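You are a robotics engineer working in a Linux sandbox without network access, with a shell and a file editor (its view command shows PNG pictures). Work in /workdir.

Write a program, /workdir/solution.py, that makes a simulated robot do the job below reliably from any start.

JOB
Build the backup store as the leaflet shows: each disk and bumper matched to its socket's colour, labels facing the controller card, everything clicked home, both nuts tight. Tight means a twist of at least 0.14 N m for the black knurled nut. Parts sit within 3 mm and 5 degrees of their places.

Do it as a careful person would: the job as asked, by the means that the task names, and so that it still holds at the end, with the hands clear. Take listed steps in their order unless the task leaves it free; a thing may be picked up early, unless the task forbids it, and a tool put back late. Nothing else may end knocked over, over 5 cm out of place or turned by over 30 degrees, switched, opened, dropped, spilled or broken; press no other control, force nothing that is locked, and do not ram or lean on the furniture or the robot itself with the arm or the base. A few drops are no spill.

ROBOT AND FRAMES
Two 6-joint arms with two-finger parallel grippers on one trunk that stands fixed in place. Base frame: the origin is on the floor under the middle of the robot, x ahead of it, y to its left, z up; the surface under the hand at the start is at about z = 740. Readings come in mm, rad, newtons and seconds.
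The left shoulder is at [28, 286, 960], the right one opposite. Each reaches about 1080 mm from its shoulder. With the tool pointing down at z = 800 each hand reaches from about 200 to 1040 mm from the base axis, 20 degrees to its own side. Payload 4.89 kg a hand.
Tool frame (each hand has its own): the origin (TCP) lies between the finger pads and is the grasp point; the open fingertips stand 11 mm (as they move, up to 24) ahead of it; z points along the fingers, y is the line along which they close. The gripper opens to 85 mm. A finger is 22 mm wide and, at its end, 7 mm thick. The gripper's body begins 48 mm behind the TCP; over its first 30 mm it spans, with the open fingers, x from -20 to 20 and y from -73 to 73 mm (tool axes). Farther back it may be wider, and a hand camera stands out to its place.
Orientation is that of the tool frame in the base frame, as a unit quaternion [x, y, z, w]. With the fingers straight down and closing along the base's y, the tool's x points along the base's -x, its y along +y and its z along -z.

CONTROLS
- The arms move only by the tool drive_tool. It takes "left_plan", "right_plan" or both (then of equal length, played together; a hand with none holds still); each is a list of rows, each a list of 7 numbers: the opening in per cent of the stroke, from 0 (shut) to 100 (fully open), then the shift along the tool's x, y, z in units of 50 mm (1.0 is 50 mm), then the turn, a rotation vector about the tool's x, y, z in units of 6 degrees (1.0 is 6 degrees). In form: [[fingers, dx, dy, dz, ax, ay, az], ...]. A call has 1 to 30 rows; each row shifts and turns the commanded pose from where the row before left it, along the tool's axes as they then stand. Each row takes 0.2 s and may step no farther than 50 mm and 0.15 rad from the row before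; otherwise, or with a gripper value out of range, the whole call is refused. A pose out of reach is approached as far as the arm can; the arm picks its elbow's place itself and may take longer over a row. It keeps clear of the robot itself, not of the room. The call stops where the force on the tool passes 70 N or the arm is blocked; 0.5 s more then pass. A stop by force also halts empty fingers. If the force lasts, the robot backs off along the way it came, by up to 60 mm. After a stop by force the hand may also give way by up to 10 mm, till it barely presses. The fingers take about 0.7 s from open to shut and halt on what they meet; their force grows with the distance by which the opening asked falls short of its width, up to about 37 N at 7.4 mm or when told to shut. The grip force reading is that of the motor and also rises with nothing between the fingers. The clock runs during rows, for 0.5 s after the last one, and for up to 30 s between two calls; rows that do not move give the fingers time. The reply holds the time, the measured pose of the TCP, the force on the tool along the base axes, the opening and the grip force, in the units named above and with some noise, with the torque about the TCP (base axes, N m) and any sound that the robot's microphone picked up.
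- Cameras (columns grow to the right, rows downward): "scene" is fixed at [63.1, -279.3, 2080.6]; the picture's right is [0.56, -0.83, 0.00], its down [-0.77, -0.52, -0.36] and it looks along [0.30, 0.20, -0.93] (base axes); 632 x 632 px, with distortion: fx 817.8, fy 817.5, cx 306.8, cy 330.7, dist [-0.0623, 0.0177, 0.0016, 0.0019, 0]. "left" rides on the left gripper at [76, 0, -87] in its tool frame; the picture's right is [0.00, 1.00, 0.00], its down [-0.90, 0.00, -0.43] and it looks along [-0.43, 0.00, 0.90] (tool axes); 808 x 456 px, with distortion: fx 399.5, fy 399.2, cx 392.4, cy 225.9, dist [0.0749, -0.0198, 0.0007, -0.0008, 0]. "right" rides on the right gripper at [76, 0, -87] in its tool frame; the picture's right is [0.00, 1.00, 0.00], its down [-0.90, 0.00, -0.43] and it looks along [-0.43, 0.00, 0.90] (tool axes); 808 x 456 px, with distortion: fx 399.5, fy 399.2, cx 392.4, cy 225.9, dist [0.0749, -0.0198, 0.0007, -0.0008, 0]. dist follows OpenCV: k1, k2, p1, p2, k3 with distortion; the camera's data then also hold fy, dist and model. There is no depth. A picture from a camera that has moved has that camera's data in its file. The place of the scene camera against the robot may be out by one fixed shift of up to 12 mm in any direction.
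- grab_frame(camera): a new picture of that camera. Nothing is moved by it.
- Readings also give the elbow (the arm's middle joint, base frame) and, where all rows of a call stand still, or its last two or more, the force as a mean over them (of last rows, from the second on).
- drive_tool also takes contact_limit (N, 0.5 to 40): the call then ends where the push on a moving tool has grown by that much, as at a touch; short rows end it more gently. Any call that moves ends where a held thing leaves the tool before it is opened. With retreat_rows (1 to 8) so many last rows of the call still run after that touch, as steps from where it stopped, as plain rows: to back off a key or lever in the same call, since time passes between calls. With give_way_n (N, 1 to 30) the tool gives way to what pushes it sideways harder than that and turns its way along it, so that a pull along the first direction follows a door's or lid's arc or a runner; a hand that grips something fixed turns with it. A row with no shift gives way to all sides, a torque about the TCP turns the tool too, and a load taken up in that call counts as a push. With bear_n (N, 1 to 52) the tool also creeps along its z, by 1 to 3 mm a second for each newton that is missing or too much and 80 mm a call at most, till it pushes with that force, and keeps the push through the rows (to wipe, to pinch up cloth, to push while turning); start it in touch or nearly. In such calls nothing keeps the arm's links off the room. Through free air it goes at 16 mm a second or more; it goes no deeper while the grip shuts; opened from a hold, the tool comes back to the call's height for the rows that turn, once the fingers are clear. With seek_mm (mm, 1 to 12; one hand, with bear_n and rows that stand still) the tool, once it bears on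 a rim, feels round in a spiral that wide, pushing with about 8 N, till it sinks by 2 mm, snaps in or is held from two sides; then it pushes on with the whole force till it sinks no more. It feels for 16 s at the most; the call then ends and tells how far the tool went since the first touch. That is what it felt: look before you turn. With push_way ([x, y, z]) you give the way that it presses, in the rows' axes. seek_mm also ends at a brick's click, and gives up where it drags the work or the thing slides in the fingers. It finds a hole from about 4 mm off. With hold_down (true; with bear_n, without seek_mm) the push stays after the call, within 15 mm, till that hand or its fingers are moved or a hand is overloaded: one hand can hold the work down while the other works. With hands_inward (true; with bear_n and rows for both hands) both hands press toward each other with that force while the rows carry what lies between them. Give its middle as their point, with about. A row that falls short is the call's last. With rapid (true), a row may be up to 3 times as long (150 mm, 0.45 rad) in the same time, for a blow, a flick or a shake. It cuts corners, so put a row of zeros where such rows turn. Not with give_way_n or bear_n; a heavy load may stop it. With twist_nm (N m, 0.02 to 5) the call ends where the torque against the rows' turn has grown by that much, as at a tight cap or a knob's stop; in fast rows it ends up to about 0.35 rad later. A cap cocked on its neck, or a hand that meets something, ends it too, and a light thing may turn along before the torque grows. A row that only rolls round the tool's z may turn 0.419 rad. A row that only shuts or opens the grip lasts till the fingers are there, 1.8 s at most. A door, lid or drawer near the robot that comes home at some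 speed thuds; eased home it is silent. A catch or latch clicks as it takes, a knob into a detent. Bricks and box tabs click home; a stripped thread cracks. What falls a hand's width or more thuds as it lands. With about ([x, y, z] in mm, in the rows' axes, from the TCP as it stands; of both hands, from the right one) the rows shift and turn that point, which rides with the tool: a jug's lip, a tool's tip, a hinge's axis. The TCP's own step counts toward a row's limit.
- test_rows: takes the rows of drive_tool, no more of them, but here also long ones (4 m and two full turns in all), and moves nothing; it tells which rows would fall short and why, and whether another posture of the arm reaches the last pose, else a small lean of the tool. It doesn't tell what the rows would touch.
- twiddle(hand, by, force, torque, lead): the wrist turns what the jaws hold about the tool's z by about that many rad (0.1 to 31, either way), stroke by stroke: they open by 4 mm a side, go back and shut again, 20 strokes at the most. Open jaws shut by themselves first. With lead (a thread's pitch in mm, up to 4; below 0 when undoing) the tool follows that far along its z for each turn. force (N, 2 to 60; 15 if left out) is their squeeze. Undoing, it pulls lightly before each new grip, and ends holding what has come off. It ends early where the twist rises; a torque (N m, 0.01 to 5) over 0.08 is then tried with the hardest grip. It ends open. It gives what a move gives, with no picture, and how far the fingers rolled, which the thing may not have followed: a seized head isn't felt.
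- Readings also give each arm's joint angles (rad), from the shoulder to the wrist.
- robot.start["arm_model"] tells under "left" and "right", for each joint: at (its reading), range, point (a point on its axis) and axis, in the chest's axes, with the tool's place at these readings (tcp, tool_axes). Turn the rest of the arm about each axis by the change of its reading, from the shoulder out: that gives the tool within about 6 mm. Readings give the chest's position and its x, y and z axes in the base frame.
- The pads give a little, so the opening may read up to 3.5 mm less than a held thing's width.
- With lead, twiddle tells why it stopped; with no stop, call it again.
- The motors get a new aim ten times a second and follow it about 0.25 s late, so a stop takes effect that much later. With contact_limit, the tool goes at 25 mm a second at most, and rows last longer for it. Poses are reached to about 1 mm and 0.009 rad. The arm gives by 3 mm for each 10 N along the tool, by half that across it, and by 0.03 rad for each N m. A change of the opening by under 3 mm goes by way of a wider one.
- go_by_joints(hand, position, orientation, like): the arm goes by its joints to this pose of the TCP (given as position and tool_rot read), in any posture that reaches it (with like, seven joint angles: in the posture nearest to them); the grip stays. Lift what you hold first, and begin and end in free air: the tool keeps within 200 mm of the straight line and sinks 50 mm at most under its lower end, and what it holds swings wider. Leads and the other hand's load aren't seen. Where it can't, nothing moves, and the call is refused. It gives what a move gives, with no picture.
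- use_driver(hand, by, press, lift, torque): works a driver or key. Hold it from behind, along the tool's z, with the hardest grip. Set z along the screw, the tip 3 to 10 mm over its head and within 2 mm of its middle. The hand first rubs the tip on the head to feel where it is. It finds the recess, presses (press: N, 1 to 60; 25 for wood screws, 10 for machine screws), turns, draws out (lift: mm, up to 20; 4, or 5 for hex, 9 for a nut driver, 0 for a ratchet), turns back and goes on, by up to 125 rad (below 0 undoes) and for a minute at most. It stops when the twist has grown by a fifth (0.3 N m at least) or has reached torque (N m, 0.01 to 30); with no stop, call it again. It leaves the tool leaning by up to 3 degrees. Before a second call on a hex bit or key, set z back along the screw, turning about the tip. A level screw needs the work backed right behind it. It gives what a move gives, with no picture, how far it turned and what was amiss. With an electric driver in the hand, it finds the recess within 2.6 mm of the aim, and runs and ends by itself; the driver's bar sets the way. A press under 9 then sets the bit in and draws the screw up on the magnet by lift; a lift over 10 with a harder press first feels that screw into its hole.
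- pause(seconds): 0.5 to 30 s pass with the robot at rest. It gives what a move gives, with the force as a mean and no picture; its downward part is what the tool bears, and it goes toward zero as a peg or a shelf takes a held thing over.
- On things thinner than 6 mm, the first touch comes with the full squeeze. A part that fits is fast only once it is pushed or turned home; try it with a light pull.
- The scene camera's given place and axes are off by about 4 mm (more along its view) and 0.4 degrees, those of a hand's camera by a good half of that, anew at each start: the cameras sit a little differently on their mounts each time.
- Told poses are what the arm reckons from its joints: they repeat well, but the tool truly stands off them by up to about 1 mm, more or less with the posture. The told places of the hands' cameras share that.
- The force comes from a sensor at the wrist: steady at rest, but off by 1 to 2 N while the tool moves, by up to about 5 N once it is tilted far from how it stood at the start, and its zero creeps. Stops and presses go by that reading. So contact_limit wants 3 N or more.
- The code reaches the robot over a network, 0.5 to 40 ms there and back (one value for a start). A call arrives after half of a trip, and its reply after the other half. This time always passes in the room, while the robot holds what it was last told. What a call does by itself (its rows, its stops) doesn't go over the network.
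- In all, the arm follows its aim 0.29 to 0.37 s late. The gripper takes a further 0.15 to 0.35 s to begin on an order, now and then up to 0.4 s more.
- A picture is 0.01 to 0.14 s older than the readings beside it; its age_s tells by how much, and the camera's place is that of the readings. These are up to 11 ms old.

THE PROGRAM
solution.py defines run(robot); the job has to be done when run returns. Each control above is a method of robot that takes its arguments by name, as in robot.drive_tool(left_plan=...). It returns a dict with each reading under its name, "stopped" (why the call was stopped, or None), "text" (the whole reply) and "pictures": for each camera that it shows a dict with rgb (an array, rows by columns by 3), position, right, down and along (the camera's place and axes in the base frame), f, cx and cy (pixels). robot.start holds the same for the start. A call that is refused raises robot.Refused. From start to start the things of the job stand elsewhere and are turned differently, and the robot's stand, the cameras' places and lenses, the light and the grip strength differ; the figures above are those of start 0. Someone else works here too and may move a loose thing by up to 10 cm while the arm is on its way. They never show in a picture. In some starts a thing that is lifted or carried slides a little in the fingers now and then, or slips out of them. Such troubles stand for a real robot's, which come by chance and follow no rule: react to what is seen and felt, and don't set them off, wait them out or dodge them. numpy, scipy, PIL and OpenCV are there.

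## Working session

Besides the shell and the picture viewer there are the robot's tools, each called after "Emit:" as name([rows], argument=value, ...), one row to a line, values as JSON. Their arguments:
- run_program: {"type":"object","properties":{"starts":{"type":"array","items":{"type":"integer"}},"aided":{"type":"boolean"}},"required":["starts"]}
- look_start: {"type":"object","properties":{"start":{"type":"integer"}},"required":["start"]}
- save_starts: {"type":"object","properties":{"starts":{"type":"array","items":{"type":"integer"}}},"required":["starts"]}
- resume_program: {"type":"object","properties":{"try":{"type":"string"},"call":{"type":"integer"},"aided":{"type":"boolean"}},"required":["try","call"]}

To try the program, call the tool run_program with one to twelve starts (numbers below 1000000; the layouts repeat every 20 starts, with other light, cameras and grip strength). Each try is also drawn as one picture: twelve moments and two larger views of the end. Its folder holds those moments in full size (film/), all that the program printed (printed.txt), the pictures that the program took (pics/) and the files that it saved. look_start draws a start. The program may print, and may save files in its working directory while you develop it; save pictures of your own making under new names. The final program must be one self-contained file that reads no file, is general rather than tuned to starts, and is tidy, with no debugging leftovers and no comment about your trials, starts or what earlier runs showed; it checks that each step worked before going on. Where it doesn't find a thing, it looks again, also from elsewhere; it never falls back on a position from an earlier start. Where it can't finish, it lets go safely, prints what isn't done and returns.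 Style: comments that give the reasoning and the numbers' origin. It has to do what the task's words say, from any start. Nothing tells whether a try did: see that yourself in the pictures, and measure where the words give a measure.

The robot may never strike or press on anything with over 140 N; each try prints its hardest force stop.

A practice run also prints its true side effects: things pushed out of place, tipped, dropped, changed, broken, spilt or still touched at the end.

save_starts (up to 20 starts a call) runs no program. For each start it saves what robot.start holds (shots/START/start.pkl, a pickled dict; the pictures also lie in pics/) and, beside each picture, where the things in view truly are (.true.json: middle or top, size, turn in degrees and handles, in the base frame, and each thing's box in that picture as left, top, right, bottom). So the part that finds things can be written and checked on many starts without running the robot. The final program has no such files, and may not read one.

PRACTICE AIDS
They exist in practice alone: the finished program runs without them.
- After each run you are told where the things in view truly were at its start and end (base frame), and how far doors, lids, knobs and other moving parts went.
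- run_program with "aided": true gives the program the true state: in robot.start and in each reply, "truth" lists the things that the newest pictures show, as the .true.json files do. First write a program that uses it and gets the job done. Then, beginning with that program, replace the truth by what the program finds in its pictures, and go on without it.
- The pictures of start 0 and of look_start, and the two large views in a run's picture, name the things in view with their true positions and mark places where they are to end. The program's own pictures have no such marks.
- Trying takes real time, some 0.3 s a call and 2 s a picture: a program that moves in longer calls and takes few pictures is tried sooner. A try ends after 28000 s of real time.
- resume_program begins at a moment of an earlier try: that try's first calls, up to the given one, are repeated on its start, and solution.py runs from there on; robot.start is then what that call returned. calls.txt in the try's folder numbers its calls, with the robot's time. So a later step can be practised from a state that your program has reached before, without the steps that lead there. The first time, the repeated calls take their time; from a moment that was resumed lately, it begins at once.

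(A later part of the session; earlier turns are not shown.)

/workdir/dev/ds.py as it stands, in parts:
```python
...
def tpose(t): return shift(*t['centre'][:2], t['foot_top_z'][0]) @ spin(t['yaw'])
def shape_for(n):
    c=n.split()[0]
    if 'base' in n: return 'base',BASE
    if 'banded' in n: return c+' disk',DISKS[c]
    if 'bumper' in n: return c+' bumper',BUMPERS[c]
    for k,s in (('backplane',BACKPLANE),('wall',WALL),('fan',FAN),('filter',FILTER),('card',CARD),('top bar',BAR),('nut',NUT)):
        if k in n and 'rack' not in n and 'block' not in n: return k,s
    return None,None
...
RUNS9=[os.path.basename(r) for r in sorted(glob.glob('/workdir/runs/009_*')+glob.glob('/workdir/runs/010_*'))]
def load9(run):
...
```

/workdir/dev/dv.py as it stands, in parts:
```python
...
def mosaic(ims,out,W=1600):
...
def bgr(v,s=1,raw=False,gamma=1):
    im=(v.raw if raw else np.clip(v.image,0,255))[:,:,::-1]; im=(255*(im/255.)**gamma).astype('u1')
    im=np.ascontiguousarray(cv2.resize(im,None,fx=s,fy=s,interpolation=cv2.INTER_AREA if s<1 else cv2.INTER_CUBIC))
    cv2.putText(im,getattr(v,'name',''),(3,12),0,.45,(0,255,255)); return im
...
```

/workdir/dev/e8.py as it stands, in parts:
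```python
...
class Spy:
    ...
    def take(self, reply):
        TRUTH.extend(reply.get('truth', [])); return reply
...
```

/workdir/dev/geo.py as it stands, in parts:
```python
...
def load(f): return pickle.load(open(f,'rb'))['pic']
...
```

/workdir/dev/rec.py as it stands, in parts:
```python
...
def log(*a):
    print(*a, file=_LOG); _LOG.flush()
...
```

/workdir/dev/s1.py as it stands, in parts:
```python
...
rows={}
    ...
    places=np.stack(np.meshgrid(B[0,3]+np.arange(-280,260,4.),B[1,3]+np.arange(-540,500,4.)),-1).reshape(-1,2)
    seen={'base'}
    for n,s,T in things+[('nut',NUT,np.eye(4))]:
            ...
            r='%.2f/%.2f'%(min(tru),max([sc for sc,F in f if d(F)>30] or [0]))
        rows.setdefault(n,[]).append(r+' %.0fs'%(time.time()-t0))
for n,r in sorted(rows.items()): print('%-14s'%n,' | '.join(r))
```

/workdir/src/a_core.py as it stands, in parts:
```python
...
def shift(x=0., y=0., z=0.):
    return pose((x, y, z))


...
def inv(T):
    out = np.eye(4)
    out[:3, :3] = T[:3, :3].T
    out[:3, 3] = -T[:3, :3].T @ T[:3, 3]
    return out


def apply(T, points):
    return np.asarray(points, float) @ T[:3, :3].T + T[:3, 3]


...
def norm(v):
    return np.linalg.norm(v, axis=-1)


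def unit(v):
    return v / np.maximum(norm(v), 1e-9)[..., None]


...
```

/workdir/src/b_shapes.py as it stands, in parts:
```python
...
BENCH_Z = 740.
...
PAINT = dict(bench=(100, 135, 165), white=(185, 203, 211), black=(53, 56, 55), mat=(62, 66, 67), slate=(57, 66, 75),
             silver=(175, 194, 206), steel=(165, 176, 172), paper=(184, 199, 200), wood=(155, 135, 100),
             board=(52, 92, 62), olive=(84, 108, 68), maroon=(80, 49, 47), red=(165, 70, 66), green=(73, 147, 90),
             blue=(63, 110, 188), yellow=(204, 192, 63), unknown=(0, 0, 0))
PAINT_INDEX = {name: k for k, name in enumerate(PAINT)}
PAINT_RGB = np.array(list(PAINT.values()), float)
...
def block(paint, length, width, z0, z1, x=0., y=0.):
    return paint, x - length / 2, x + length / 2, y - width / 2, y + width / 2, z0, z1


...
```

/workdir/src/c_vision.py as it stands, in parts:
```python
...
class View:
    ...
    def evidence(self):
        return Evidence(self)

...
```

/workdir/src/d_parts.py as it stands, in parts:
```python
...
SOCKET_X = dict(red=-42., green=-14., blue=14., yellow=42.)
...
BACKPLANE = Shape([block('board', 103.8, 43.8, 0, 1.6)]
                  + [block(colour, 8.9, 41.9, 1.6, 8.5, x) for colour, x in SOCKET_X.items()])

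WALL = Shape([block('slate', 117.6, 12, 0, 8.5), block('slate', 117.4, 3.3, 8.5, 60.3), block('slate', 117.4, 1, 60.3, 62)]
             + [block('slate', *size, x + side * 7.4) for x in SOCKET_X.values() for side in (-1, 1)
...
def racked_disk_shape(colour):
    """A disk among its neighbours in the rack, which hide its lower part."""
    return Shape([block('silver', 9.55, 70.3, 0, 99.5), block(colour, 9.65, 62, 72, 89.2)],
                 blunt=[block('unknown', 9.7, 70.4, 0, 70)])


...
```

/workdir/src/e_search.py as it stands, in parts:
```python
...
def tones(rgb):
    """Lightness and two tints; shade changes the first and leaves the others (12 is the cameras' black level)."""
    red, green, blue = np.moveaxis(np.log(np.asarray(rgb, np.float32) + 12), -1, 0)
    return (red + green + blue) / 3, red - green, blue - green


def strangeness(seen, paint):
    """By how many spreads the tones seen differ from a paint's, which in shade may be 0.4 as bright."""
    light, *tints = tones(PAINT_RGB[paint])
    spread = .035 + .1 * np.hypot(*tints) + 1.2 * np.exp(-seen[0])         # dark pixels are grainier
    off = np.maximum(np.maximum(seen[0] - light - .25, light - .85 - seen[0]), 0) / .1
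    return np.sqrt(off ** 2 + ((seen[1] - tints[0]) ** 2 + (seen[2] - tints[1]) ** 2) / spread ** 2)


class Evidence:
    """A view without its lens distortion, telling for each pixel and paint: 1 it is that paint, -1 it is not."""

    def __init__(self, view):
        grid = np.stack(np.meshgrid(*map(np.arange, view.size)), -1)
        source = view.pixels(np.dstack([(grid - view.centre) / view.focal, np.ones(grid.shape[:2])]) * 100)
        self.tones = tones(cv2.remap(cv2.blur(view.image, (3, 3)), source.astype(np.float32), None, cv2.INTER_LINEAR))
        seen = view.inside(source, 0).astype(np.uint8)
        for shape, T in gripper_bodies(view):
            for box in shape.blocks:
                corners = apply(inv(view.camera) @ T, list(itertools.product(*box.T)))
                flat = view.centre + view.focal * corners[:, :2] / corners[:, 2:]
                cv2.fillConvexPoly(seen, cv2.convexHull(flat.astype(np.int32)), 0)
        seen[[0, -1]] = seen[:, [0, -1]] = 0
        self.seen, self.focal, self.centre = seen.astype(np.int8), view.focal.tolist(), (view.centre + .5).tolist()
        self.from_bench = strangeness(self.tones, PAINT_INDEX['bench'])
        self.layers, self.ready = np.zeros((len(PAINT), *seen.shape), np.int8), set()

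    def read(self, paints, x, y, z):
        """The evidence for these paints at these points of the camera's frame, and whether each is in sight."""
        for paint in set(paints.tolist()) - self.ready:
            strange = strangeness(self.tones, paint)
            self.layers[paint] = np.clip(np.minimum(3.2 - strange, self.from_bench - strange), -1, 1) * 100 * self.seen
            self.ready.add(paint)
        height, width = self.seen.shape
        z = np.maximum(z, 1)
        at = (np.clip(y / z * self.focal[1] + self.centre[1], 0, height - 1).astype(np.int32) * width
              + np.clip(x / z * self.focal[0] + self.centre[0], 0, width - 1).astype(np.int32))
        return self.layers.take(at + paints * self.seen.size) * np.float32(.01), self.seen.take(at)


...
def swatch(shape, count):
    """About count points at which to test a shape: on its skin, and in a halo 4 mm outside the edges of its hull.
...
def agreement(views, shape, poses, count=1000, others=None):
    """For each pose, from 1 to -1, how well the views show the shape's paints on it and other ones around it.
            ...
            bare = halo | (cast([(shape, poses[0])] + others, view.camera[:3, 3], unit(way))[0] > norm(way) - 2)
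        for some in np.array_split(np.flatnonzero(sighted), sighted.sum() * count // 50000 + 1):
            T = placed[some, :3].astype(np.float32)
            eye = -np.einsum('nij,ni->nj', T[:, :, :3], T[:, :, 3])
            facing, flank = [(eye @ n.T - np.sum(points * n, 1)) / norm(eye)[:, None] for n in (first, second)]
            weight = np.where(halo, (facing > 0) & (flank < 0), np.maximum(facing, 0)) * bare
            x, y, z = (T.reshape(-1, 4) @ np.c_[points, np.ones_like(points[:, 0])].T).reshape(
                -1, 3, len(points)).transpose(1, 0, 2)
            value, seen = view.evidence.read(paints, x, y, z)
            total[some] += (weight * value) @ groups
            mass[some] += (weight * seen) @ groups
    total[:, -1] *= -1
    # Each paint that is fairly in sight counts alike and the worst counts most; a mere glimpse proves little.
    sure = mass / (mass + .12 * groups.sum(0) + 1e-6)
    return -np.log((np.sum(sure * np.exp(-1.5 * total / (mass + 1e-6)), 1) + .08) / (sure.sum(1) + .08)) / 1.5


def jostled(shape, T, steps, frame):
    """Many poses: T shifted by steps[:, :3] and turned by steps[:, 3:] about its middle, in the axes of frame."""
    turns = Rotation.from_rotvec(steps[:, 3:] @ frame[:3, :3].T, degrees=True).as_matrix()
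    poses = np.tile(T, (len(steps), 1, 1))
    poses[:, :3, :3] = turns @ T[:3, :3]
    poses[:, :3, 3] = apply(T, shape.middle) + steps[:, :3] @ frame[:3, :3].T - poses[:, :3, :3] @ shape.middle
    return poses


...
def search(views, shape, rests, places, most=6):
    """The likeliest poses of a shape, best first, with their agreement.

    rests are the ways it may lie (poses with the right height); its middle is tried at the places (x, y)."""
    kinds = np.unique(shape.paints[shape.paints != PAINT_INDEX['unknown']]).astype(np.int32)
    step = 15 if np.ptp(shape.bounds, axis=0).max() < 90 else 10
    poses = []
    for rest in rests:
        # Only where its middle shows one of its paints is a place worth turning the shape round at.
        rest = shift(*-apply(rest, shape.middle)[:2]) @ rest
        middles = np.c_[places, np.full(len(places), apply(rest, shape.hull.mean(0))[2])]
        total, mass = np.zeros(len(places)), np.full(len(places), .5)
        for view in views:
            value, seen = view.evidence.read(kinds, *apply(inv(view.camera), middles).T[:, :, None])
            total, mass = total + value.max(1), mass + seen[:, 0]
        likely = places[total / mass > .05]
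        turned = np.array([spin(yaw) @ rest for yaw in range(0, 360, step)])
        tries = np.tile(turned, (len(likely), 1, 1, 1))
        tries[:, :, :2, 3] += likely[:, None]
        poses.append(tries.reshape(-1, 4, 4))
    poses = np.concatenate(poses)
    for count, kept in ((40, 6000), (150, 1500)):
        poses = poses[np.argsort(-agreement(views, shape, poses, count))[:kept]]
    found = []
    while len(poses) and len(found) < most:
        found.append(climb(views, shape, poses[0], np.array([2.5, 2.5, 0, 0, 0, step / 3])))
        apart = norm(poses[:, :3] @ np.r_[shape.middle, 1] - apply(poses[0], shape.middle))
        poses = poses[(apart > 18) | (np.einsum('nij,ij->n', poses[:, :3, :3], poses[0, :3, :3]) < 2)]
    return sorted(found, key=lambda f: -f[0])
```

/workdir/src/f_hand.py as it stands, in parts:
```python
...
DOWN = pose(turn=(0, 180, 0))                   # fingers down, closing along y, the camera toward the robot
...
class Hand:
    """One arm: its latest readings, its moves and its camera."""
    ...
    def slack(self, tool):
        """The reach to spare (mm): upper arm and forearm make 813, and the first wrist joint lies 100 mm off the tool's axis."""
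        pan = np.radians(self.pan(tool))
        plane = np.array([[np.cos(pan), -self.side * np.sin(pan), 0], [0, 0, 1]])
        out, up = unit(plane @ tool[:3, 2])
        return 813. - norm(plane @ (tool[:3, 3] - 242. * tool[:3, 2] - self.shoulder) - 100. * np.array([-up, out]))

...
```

```bash
cd /workdir; cat > dev/s2.py <<'E'
exec(open('/workdir/dev/ds.py').read())
def groups_at(views,shape,T):
    points, first, second, paints, groups = swatch(shape,1000); halo=groups[:,-1]>0; out=[]
    tot=np.zeros(groups.shape[1]); ms=tot.copy()
    for v in views:
        P_=inv(v.camera)@T; eye=apply(inv(T),v.camera[:3,3])
        f,k=[(eye@n.T-np.sum(points*n,1))/norm(eye) for n in (first,second)]
        w=np.where(halo,(f>0)&(k<0),np.maximum(f,0)); val,seen=v.evidence.read(paints,*apply(P_,points).T)
        tot+=(w*val)@groups; ms+=(w*seen)@groups
    names=[list(PAINT)[paints[groups[:,g]>0][0]] for g in range(groups.shape[1]-1)]+['halo']
    return ' '.join('%s %.2f(%.1f)'%(n,t/max(m,1e-6),m/c) for n,t,m,c in zip(names,tot,ms,groups.sum(0)))
if __name__=='__main__':
  for run in RUNS9[:2]:
    vs,things,tr=load9(run); vs=[v for v in vs if 'card' not in v.name and 'over' not in v.name]
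    for n,s,T in things:
        if 'disk' in n: s=racked_disk_shape(n.split()[0])
        if 'bumper' in n: continue
        print(n,'%.2f'%agreement(vs,s,T[None])[0],groups_at(vs,s,T))
  v=vs[4]; ims=[bgr(v,.66)]
  for p in ('silver','white','black','slate','green'):
    v.evidence.read(np.array([PAINT_INDEX[p]]),np.zeros(1),np.zeros(1),np.ones(1))
    ims.append(cv2.resize(cv2.cvtColor((v.evidence.layers[PAINT_INDEX[p]].astype(int)+128).astype('u1'),cv2.COLOR_GRAY2BGR),None,fx=.66,fy=.66))
  mosaic(ims,'v/a.png',1616)
E
python3 dev/s2.py
```

```text
base 0.80 white 0.89(3.9) black 0.62(2.7) mat 0.93(9.0) steel 0.83(1.2) halo -0.92(3.0)
fan 0.74 black 0.62(0.7) paper 0.94(0.7) halo -0.83(1.0)
filter 0.79 white 0.75(0.8) mat 0.96(0.6) halo -0.83(0.9)
top bar 0.73 white 0.85(1.8) black 0.61(1.3) halo -0.86(1.2)
backplane 0.39 board 0.08(3.3) red 0.10(4.7) green 0.63(4.9) blue 0.33(4.1) yellow 0.75(4.8) halo -1.00(2.6)
wall 0.85 slate 0.87(0.5) halo -1.00(0.8)
wall 0.77 slate 0.70(0.6) halo -1.00(1.2)
card 0.33 white 0.80(0.4) olive 0.33(0.4) maroon -0.19(0.3) halo -0.97(0.6)
red disk 0.39 silver 0.70(0.7) red 0.43(0.6) halo -0.19(0.6)
green disk 0.40 silver 0.84(0.6) green 0.69(0.5) halo -0.04(0.8)
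blue disk 0.47 silver 0.85(0.4) blue 0.40(0.2) halo -0.34(0.5)
yellow disk 0.31 silver 0.75(0.7) yellow 0.41(0.5) halo -0.02(0.8)
base 0.81 white 0.91(3.9) black 0.66(2.8) mat 0.95(9.3) steel 0.76(1.3) halo -0.93(3.1)
fan 0.71 black 0.58(0.8) paper 0.82(0.8) halo -0.88(1.2)
filter 0.76 white 0.72(0.8) mat 0.97(0.7) halo -0.76(1.0)
top bar 0.81 white 0.80(3.3) black 0.81(2.6) halo -0.98(2.2)
backplane 0.33 board -0.05(3.4) red 0.09(3.8) green 0.62(4.9) blue 0.26(4.3) yellow 0.62(5.3) halo -1.00(2.8)
wall 0.84 slate 0.90(0.6) halo -0.94(0.9)
wall 0.79 slate 0.75(0.5) halo -1.00(1.0)
card 0.38 white 0.68(0.5) olive 0.43(0.5) maroon -0.10(0.3) halo -0.92(0.8)
red disk 0.51 silver 0.72(0.8) red 0.42(0.5) halo -0.51(0.7)
green disk 0.55 silver 0.75(0.7) green 0.65(0.7) halo -0.39(0.8)
blue disk 0.56 silver 0.79(0.4) blue 0.49(0.3) halo -0.52(0.5)
yellow disk 0.52 silver 0.74(0.7) yellow 0.37(0.6) halo -0.56(0.8)
```

View /workdir/v/a.png

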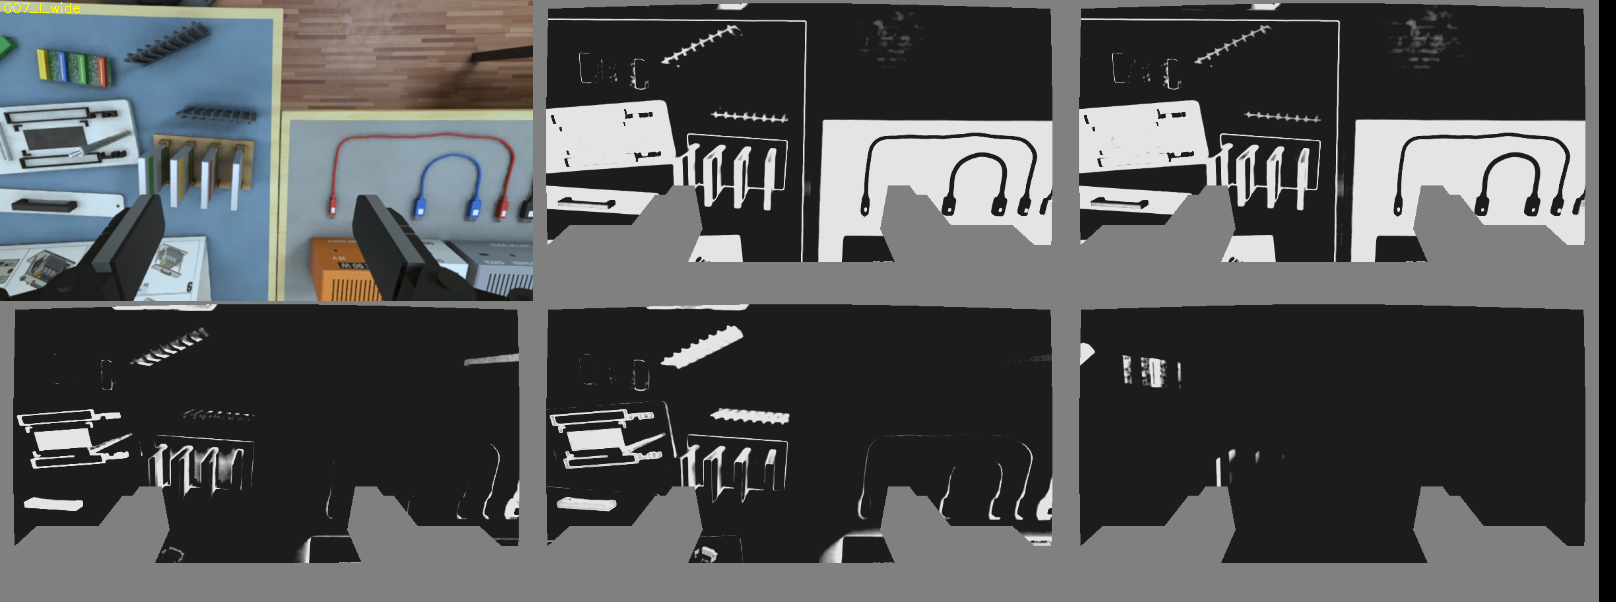

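```bash
cd /workdir; python3 - <<'E'
s=open('src/e_search.py').read()
a=s.index("def strangeness"); b=s.index("class Evidence")
s=s[:a]+'''def strangeness(seen, paint, darkest, brightest, palest=.55):
    """By how many spreads the tones seen differ from a paint's, which may be shaded, or paled by print and blur."""
    light, red, blue = tones(PAINT_RGB[paint])
    grey = tones(PAINT['white'])
    tint = np.array([red - grey[1], blue - grey[2]])
    red, blue = seen[1] - grey[1], seen[2] - grey[2]
    strength = np.clip((red * tint[0] + blue * tint[1]) / (tint @ tint + 1e-6), palest, 1.1)
    spread = .025 + .07 * norm(tint) + 1.2 * np.exp(-seen[0])           # dark pixels are grainier
    off = np.maximum(np.maximum(seen[0] - light - brightest, light + darkest - seen[0]), 0) / .08
    return np.sqrt(off ** 2 + ((red - strength * tint[0]) ** 2 + (blue - strength * tint[1]) ** 2) / spread ** 2)


'''+s[b:]
s=s.replace("strangeness(self.tones, PAINT_INDEX['bench'])","strangeness(self.tones, PAINT_INDEX['bench'], -.7, .2, .9)")
s=s.replace("np.zeros((len(PAINT), *seen.shape), np.int8), set()","np.zeros((len(PAINT), 2, *seen.shape), np.int8), set()")
s=s.replace('''    def read(self, paints, x, y, z):
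        """The evidence for these paints at these points of the camera's frame, and whether each is in sight."""
        for paint in set(paints.tolist()) - self.ready:
            strange = strangeness(self.tones, paint)
            self.layers[paint] = np.clip(np.minimum(3.2 - strange, self.from_bench - strange), -1, 1) * 100 * self.seen
            self.ready.add(paint)
''','''    def read(self, paints, upward, x, y, z):
        """The evidence for paints on upward or other faces at points of the camera's frame; whether each is in sight."""
        for paint in set(paints.tolist()) - self.ready:
            for layer, shade in zip(self.layers[paint], ((-.85, -.05), (-.3, .2))):
                strange = strangeness(self.tones, paint, *shade)
                layer[:] = np.clip(np.minimum(3.2, self.from_bench) - strange, -1, 1) * 100 * self.seen
            self.ready.add(paint)
''')
s=s.replace("self.layers.take(at + paints * self.seen.size)","self.layers.take(at + (2 * paints + upward) * self.seen.size)")
s=s.replace("view.evidence.read(paints, x, y, z)","view.evidence.read(paints, poses[some, 2, :3] @ first.T > .6, x, y, z)")
s=s.replace("view.evidence.read(kinds, *apply","view.evidence.read(kinds, np.arange(len(kinds)) % 2, *apply")
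s=s.replace("kinds = np.unique(shape.paints[shape.paints != PAINT_INDEX['unknown']]).astype(np.int32)","kinds = np.unique(shape.paints[shape.paints != PAINT_INDEX['unknown']]).repeat(2)")
a=s.index("    # Each paint that is fairly"); b=s.index("def jostled")
s=s[:a]+'''    # The worst group counts most; one that is barely in sight tells nothing either way.
    return -np.log(np.mean(np.exp(-1.5 * total / (mass + .06 * groups.sum(0) + 1e-6)), 1)) / 1.5


'''+s[b:]
s+='''

def bench_outline(views):
    """The corners of the bench's top as far as it was seen: the hull of the largest patch of its colour."""
    xs, ys = np.arange(0, 1300, 10.), np.arange(-900, 900, 10.)
    grid = np.stack(np.meshgrid(xs, ys, [BENCH_Z], indexing='ij'), -1).reshape(-1, 1, 3)
    votes = 0
    for view in views:
        x, y, z = np.moveaxis(apply(inv(view.camera), grid), -1, 0)
        votes += view.evidence.read(np.array([PAINT_INDEX['bench']]), 1, x, y, z)[0]
    return votes
'''
s=s[:s.index("\n\ndef bench_outline")]+'''

def bench_outline(views):
    """The corners (x, y) of the bench's top as far as it was seen: the hull of the large patches of its colour."""
    grid = np.stack(np.meshgrid(np.arange(0, 1300, 8.), np.arange(-900, 900, 8.), [BENCH_Z]), -1)[:, :, 0]
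    votes = np.zeros(grid.shape[:2])
    for view in views:
        evidence = view.evidence
        at, seen = evidence.locate(*np.moveaxis(apply(inv(view.camera), grid), -1, 0))
        votes += np.where(evidence.from_bench.take(at) < 2, 1, -.5) * seen
    patches = cv2.morphologyEx((votes > 0).astype(np.uint8), cv2.MORPH_OPEN, np.ones((3, 3)))
    _, labels, stats, _ = cv2.connectedComponentsWithStats(patches)
    large = (stats[:, cv2.CC_STAT_AREA] > 100)[labels] & (patches > 0)
    return cv2.convexHull(grid[large][:, :2].astype(np.float32))[:, 0]


def inside_by(outline, places):
    """How far each place lies inside a convex outline (below 0: outside)."""
    inward = unit(np.roll(outline, -1, 0) - outline)[:, ::-1] * [-1, 1]
    return np.min(places @ inward.T - np.sum(outline * inward, 1), 1)
'''
s=s.replace('''        height, width = self.seen.shape
        z = np.maximum(z, 1)
        at = (np.clip(y / z * self.focal[1] + self.centre[1], 0, height - 1).astype(np.int32) * width
              + np.clip(x / z * self.focal[0] + self.centre[0], 0, width - 1).astype(np.int32))
        return self.layers.take(at + (2 * paints + upward) * self.seen.size) * np.float32(.01), self.seen.take(at)
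''','''        at, seen = self.locate(x, y, z)
        return self.layers.take(at + (2 * paints + upward) * self.seen.size) * np.float32(.01), seen
''')
s=s.replace('''    def read(self, paints''','''    def locate(self, x, y, z):
        """The number of the pixel that shows each point of the camera's frame, and whether it is in sight."""
        height, width = self.seen.shape
        z = np.maximum(z, 1)
        at = (np.clip(y / z * self.focal[1] + self.centre[1], 0, height - 1).astype(np.int32) * width
              + np.clip(x / z * self.focal[0] + self.centre[0], 0, width - 1).astype(np.int32))
        return at, self.seen.take(at)

    def read(self, paints''')
open('src/e_search.py','w').write(s)
s=open('src/d_parts.py').read()
s=s.replace("for colour, x in SOCKET_X.items()])\n\nWALL","for colour, x in SOCKET_X.items()],\n                  blunt=[block('unknown', 3, 32, 8.5, 8.55, x) for x in SOCKET_X.values()])\n\nWALL")
open('src/d_parts.py','w').write(s)
s=open('dev/s1.py').read()
s=s.replace("    seen={'base'}","""    ol=bench_outline(vs); n0=len(places); places=places[inside_by(ol,places)>-25]
    places=places[np.any(abs(apply(inv(B),np.c_[places,0*places[:,0]])[:,:2])>(128,58),1)]
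    rows.setdefault('bench',[]).append('%.2f %.0f'%(len(places)/n0,min(inside_by(ol,np.array([t[2][:2,3] for t in things])))))
    seen={'base'}""")
s=s.replace("r+' %.0fs'%(time.time()-t0)","r")
open('dev/s1.py','w').write(s)
E
export OMP_NUM_THREADS=1; time (python3 dev/s1.py 0 > o0 & python3 dev/s1.py 1 > o1; wait); paste o0 <(cut -c15- o1)
```

```text
backplane      0.65/0.00 | 0.57/-0.48 | 0.60/-0.13 | 0.72/-0.11	 0.62/-0.34 | 0.58/-0.21 | 0.58/-0.49 | 0.70/-0.27
bench          0.66 26 | 0.65 24 | 0.72 26 | 0.70 -7	 0.70 9 | 0.75 23 | 0.66 26 | 0.69 22
blue bumper    0.89/0.00 | 0.93/-0.07 | 0.92/0.17 | 0.94/0.00	 0.92/0.00 | 0.94/0.00 | 0.91/0.00 | 0.91/0.00
blue disk      0.60/0.06 | 0.67/0.23 | 0.68/0.05 | 0.65/0.16	 0.66/0.05 | 0.62/0.11 | 0.70/0.17 | 0.62/0.16
card           0.42/0.16 | 0.44/0.28 | 0.49/0.19 | 0.45/0.24	 0.28/0.23 | 0.46/0.32 | 0.45/0.16 | 0.36/0.19
fan            0.74/0.16 | 0.61/0.08 | 0.67/0.29 | 0.62/0.23	 0.63/0.39 | 0.56/0.35 | 0.67/0.21 | 0.68/0.38
filter         0.73/0.17 | 0.63/0.09 | 0.68/0.18 | 0.69/0.14	 0.65/0.30 | 0.63/0.40 | 0.72/0.08 | 0.71/0.19
green bumper   0.90/0.00 | 0.94/0.13 | 0.93/0.13 | 0.94/0.17	 0.96/0.15 | 0.95/0.19 | 0.95/0.12 | 0.88/0.22
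green disk     0.57/0.05 | 0.63/0.23 | 0.71/0.14 | 0.55/0.16	 0.64/0.05 | 0.71/0.11 | 0.60/0.21 | 0.62/0.09
nut            0.78 0.77 0.76 | 0.84 0.80 0.75 | 0.82 0.80 0.77 | 0.82 0.77 0.77	 0.82 0.78 0.76 | 0.82 0.81 0.79 | 0.81 0.80 0.77 | 0.82 0.81 0.79
red bumper     0.92/0.36 | 0.96/0.52 | 0.90/0.50 | 0.91/0.46	 0.88/0.52 | 0.88/0.51 | 0.92/0.49 | 0.92/0.56
red disk       0.58/0.09 | 0.68/0.23 | 0.73/0.16 | 0.70/0.16	 0.70/0.16 | 0.69/0.24 | 0.68/0.18 | 0.72/0.09
top bar        0.64/0.23 | 0.74/0.28 | 0.72/0.34 | 0.70/0.37	 0.73/0.14 | 0.72/0.23 | 0.73/0.24 | 0.70/0.05
wall           0.71/0.00 | 0.74/0.33 | 0.77/0.00 | 0.70/0.00	 0.71/0.39 | 0.79/0.57 | 0.72/0.00 | 0.76/0.53
yellow bumper  0.91/0.25 | 0.92/0.67 | 0.92/0.27 | 0.92/0.28	 0.84/0.28 | 0.90/0.58 | 0.88/0.57 | 0.91/0.31
yellow disk    0.57/0.11 | 0.68/0.23 | 0.75/0.08 | 0.68/-0.05	 0.72/0.05 | 0.70/0.06 | 0.68/0.17 | 0.73/0.09
real	2m3.380s
user	3m56.827s
sys	0m1.966s
```

```bash
cd /workdir; cat > dev/reach.py <<'E'
exec(open('/workdir/dev/ds.py').read()); exec(open('/workdir/src/f_hand.py').read())
class Rb: pass
for k in range(20):
    r=Rb(); r.start=pickle.load(open(f'shots/{k}/start.pkl','rb')); H=[Hand(r,'left'),Hand(r,'right')]
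    tr=[]
    for f in glob.glob(f'shots/{k}/pics/*.true.json'):
        t=json.load(open(f)); tr+=t if isinstance(t,list) else t['things']
    th={}
    for t in tr:
        n,s=shape_for(t['name'])
        if s: th[n,round(t['centre'][0]/9),round(t['centre'][1]/9)]=tpose(t)
    B=[T for n,T in th.items() if n[0]=='base'][0]; out=[]
    sl=lambda h,xy,z:h.slack(shift(*xy,z)@DOWN)
    for (n,_,_),T in th.items():
        if n=='base': continue
        u,z={'fan':(-78,975),'filter':(-98,1000),'card':(80,980),'backplane':(0,930),'wall':(0,960),'top bar':(0,940),'nut':(0,930)}.get(n) or (SOCKET_X[n.split()[0]],990 if 'disk' in n else 930)
        S=apply(B,(u,0,0))[:2]
        m=[min(sl(h,T[:2,3],z),sl(h,S,z)) for h in H]
        if max(m)<40: out.append('%s %.0f/%.0f'%(n,*m))
    print(k,B[:2,3].round(),'posts',[[round(sl(h,apply(B,(u,0,0))[:2],930)) for h in H] for u in (-114,114)],out)
E
python3 dev/reach.py
```

```text
0 [484. -30.] posts [[340, 230], [182, 369]] []
1 [ 453. -116.] posts [[303, 306], [134, 436]] []
2 [470. -50.] posts [[338, 253], [175, 390]] []
3 [442.  10.] posts [[381, 215], [246, 389]] []
4 [441.  -6.] posts [[386, 238], [224, 387]] []
5 [649.  18.] posts [[241, 94], [100, 205]] []
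6 [550. -14.] posts [[286, 166], [165, 322]] []
7 [504. -52.] posts [[313, 233], [154, 364]] []
8 [795.  44.] posts [[106, -44], [16, 84]] ['fan -63/-34', 'filter -120/-54', 'top bar 2/-217', 'yellow disk 31/-113', 'red bumper -13/1', 'green bumper -99/17', 'blue bumper -25/33']
9 [430.  61.] posts [[435, 195], [277, 349]] []
10 [475.  31.] posts [[375, 186], [237, 348]] []
11 [399. 107.] posts [[472, 166], [334, 344]] []
12 [500.  54.] posts [[378, 162], [229, 306]] []
13 [417. -40.] posts [[213, 427], [378, 274]] []
14 [ 485. -112.] posts [[283, 281], [122, 411]] []
15 [ 564. -123.] posts [[221, 232], [69, 348]] []
16 [499.  28.] posts [[355, 174], [220, 332]] []
17 [478. 115.] posts [[406, 116], [297, 295]] []
18 [387. -60.] posts [[380, 302], [214, 462]] []
19 [ 497. -104.] posts [[274, 263], [126, 404]] []
```

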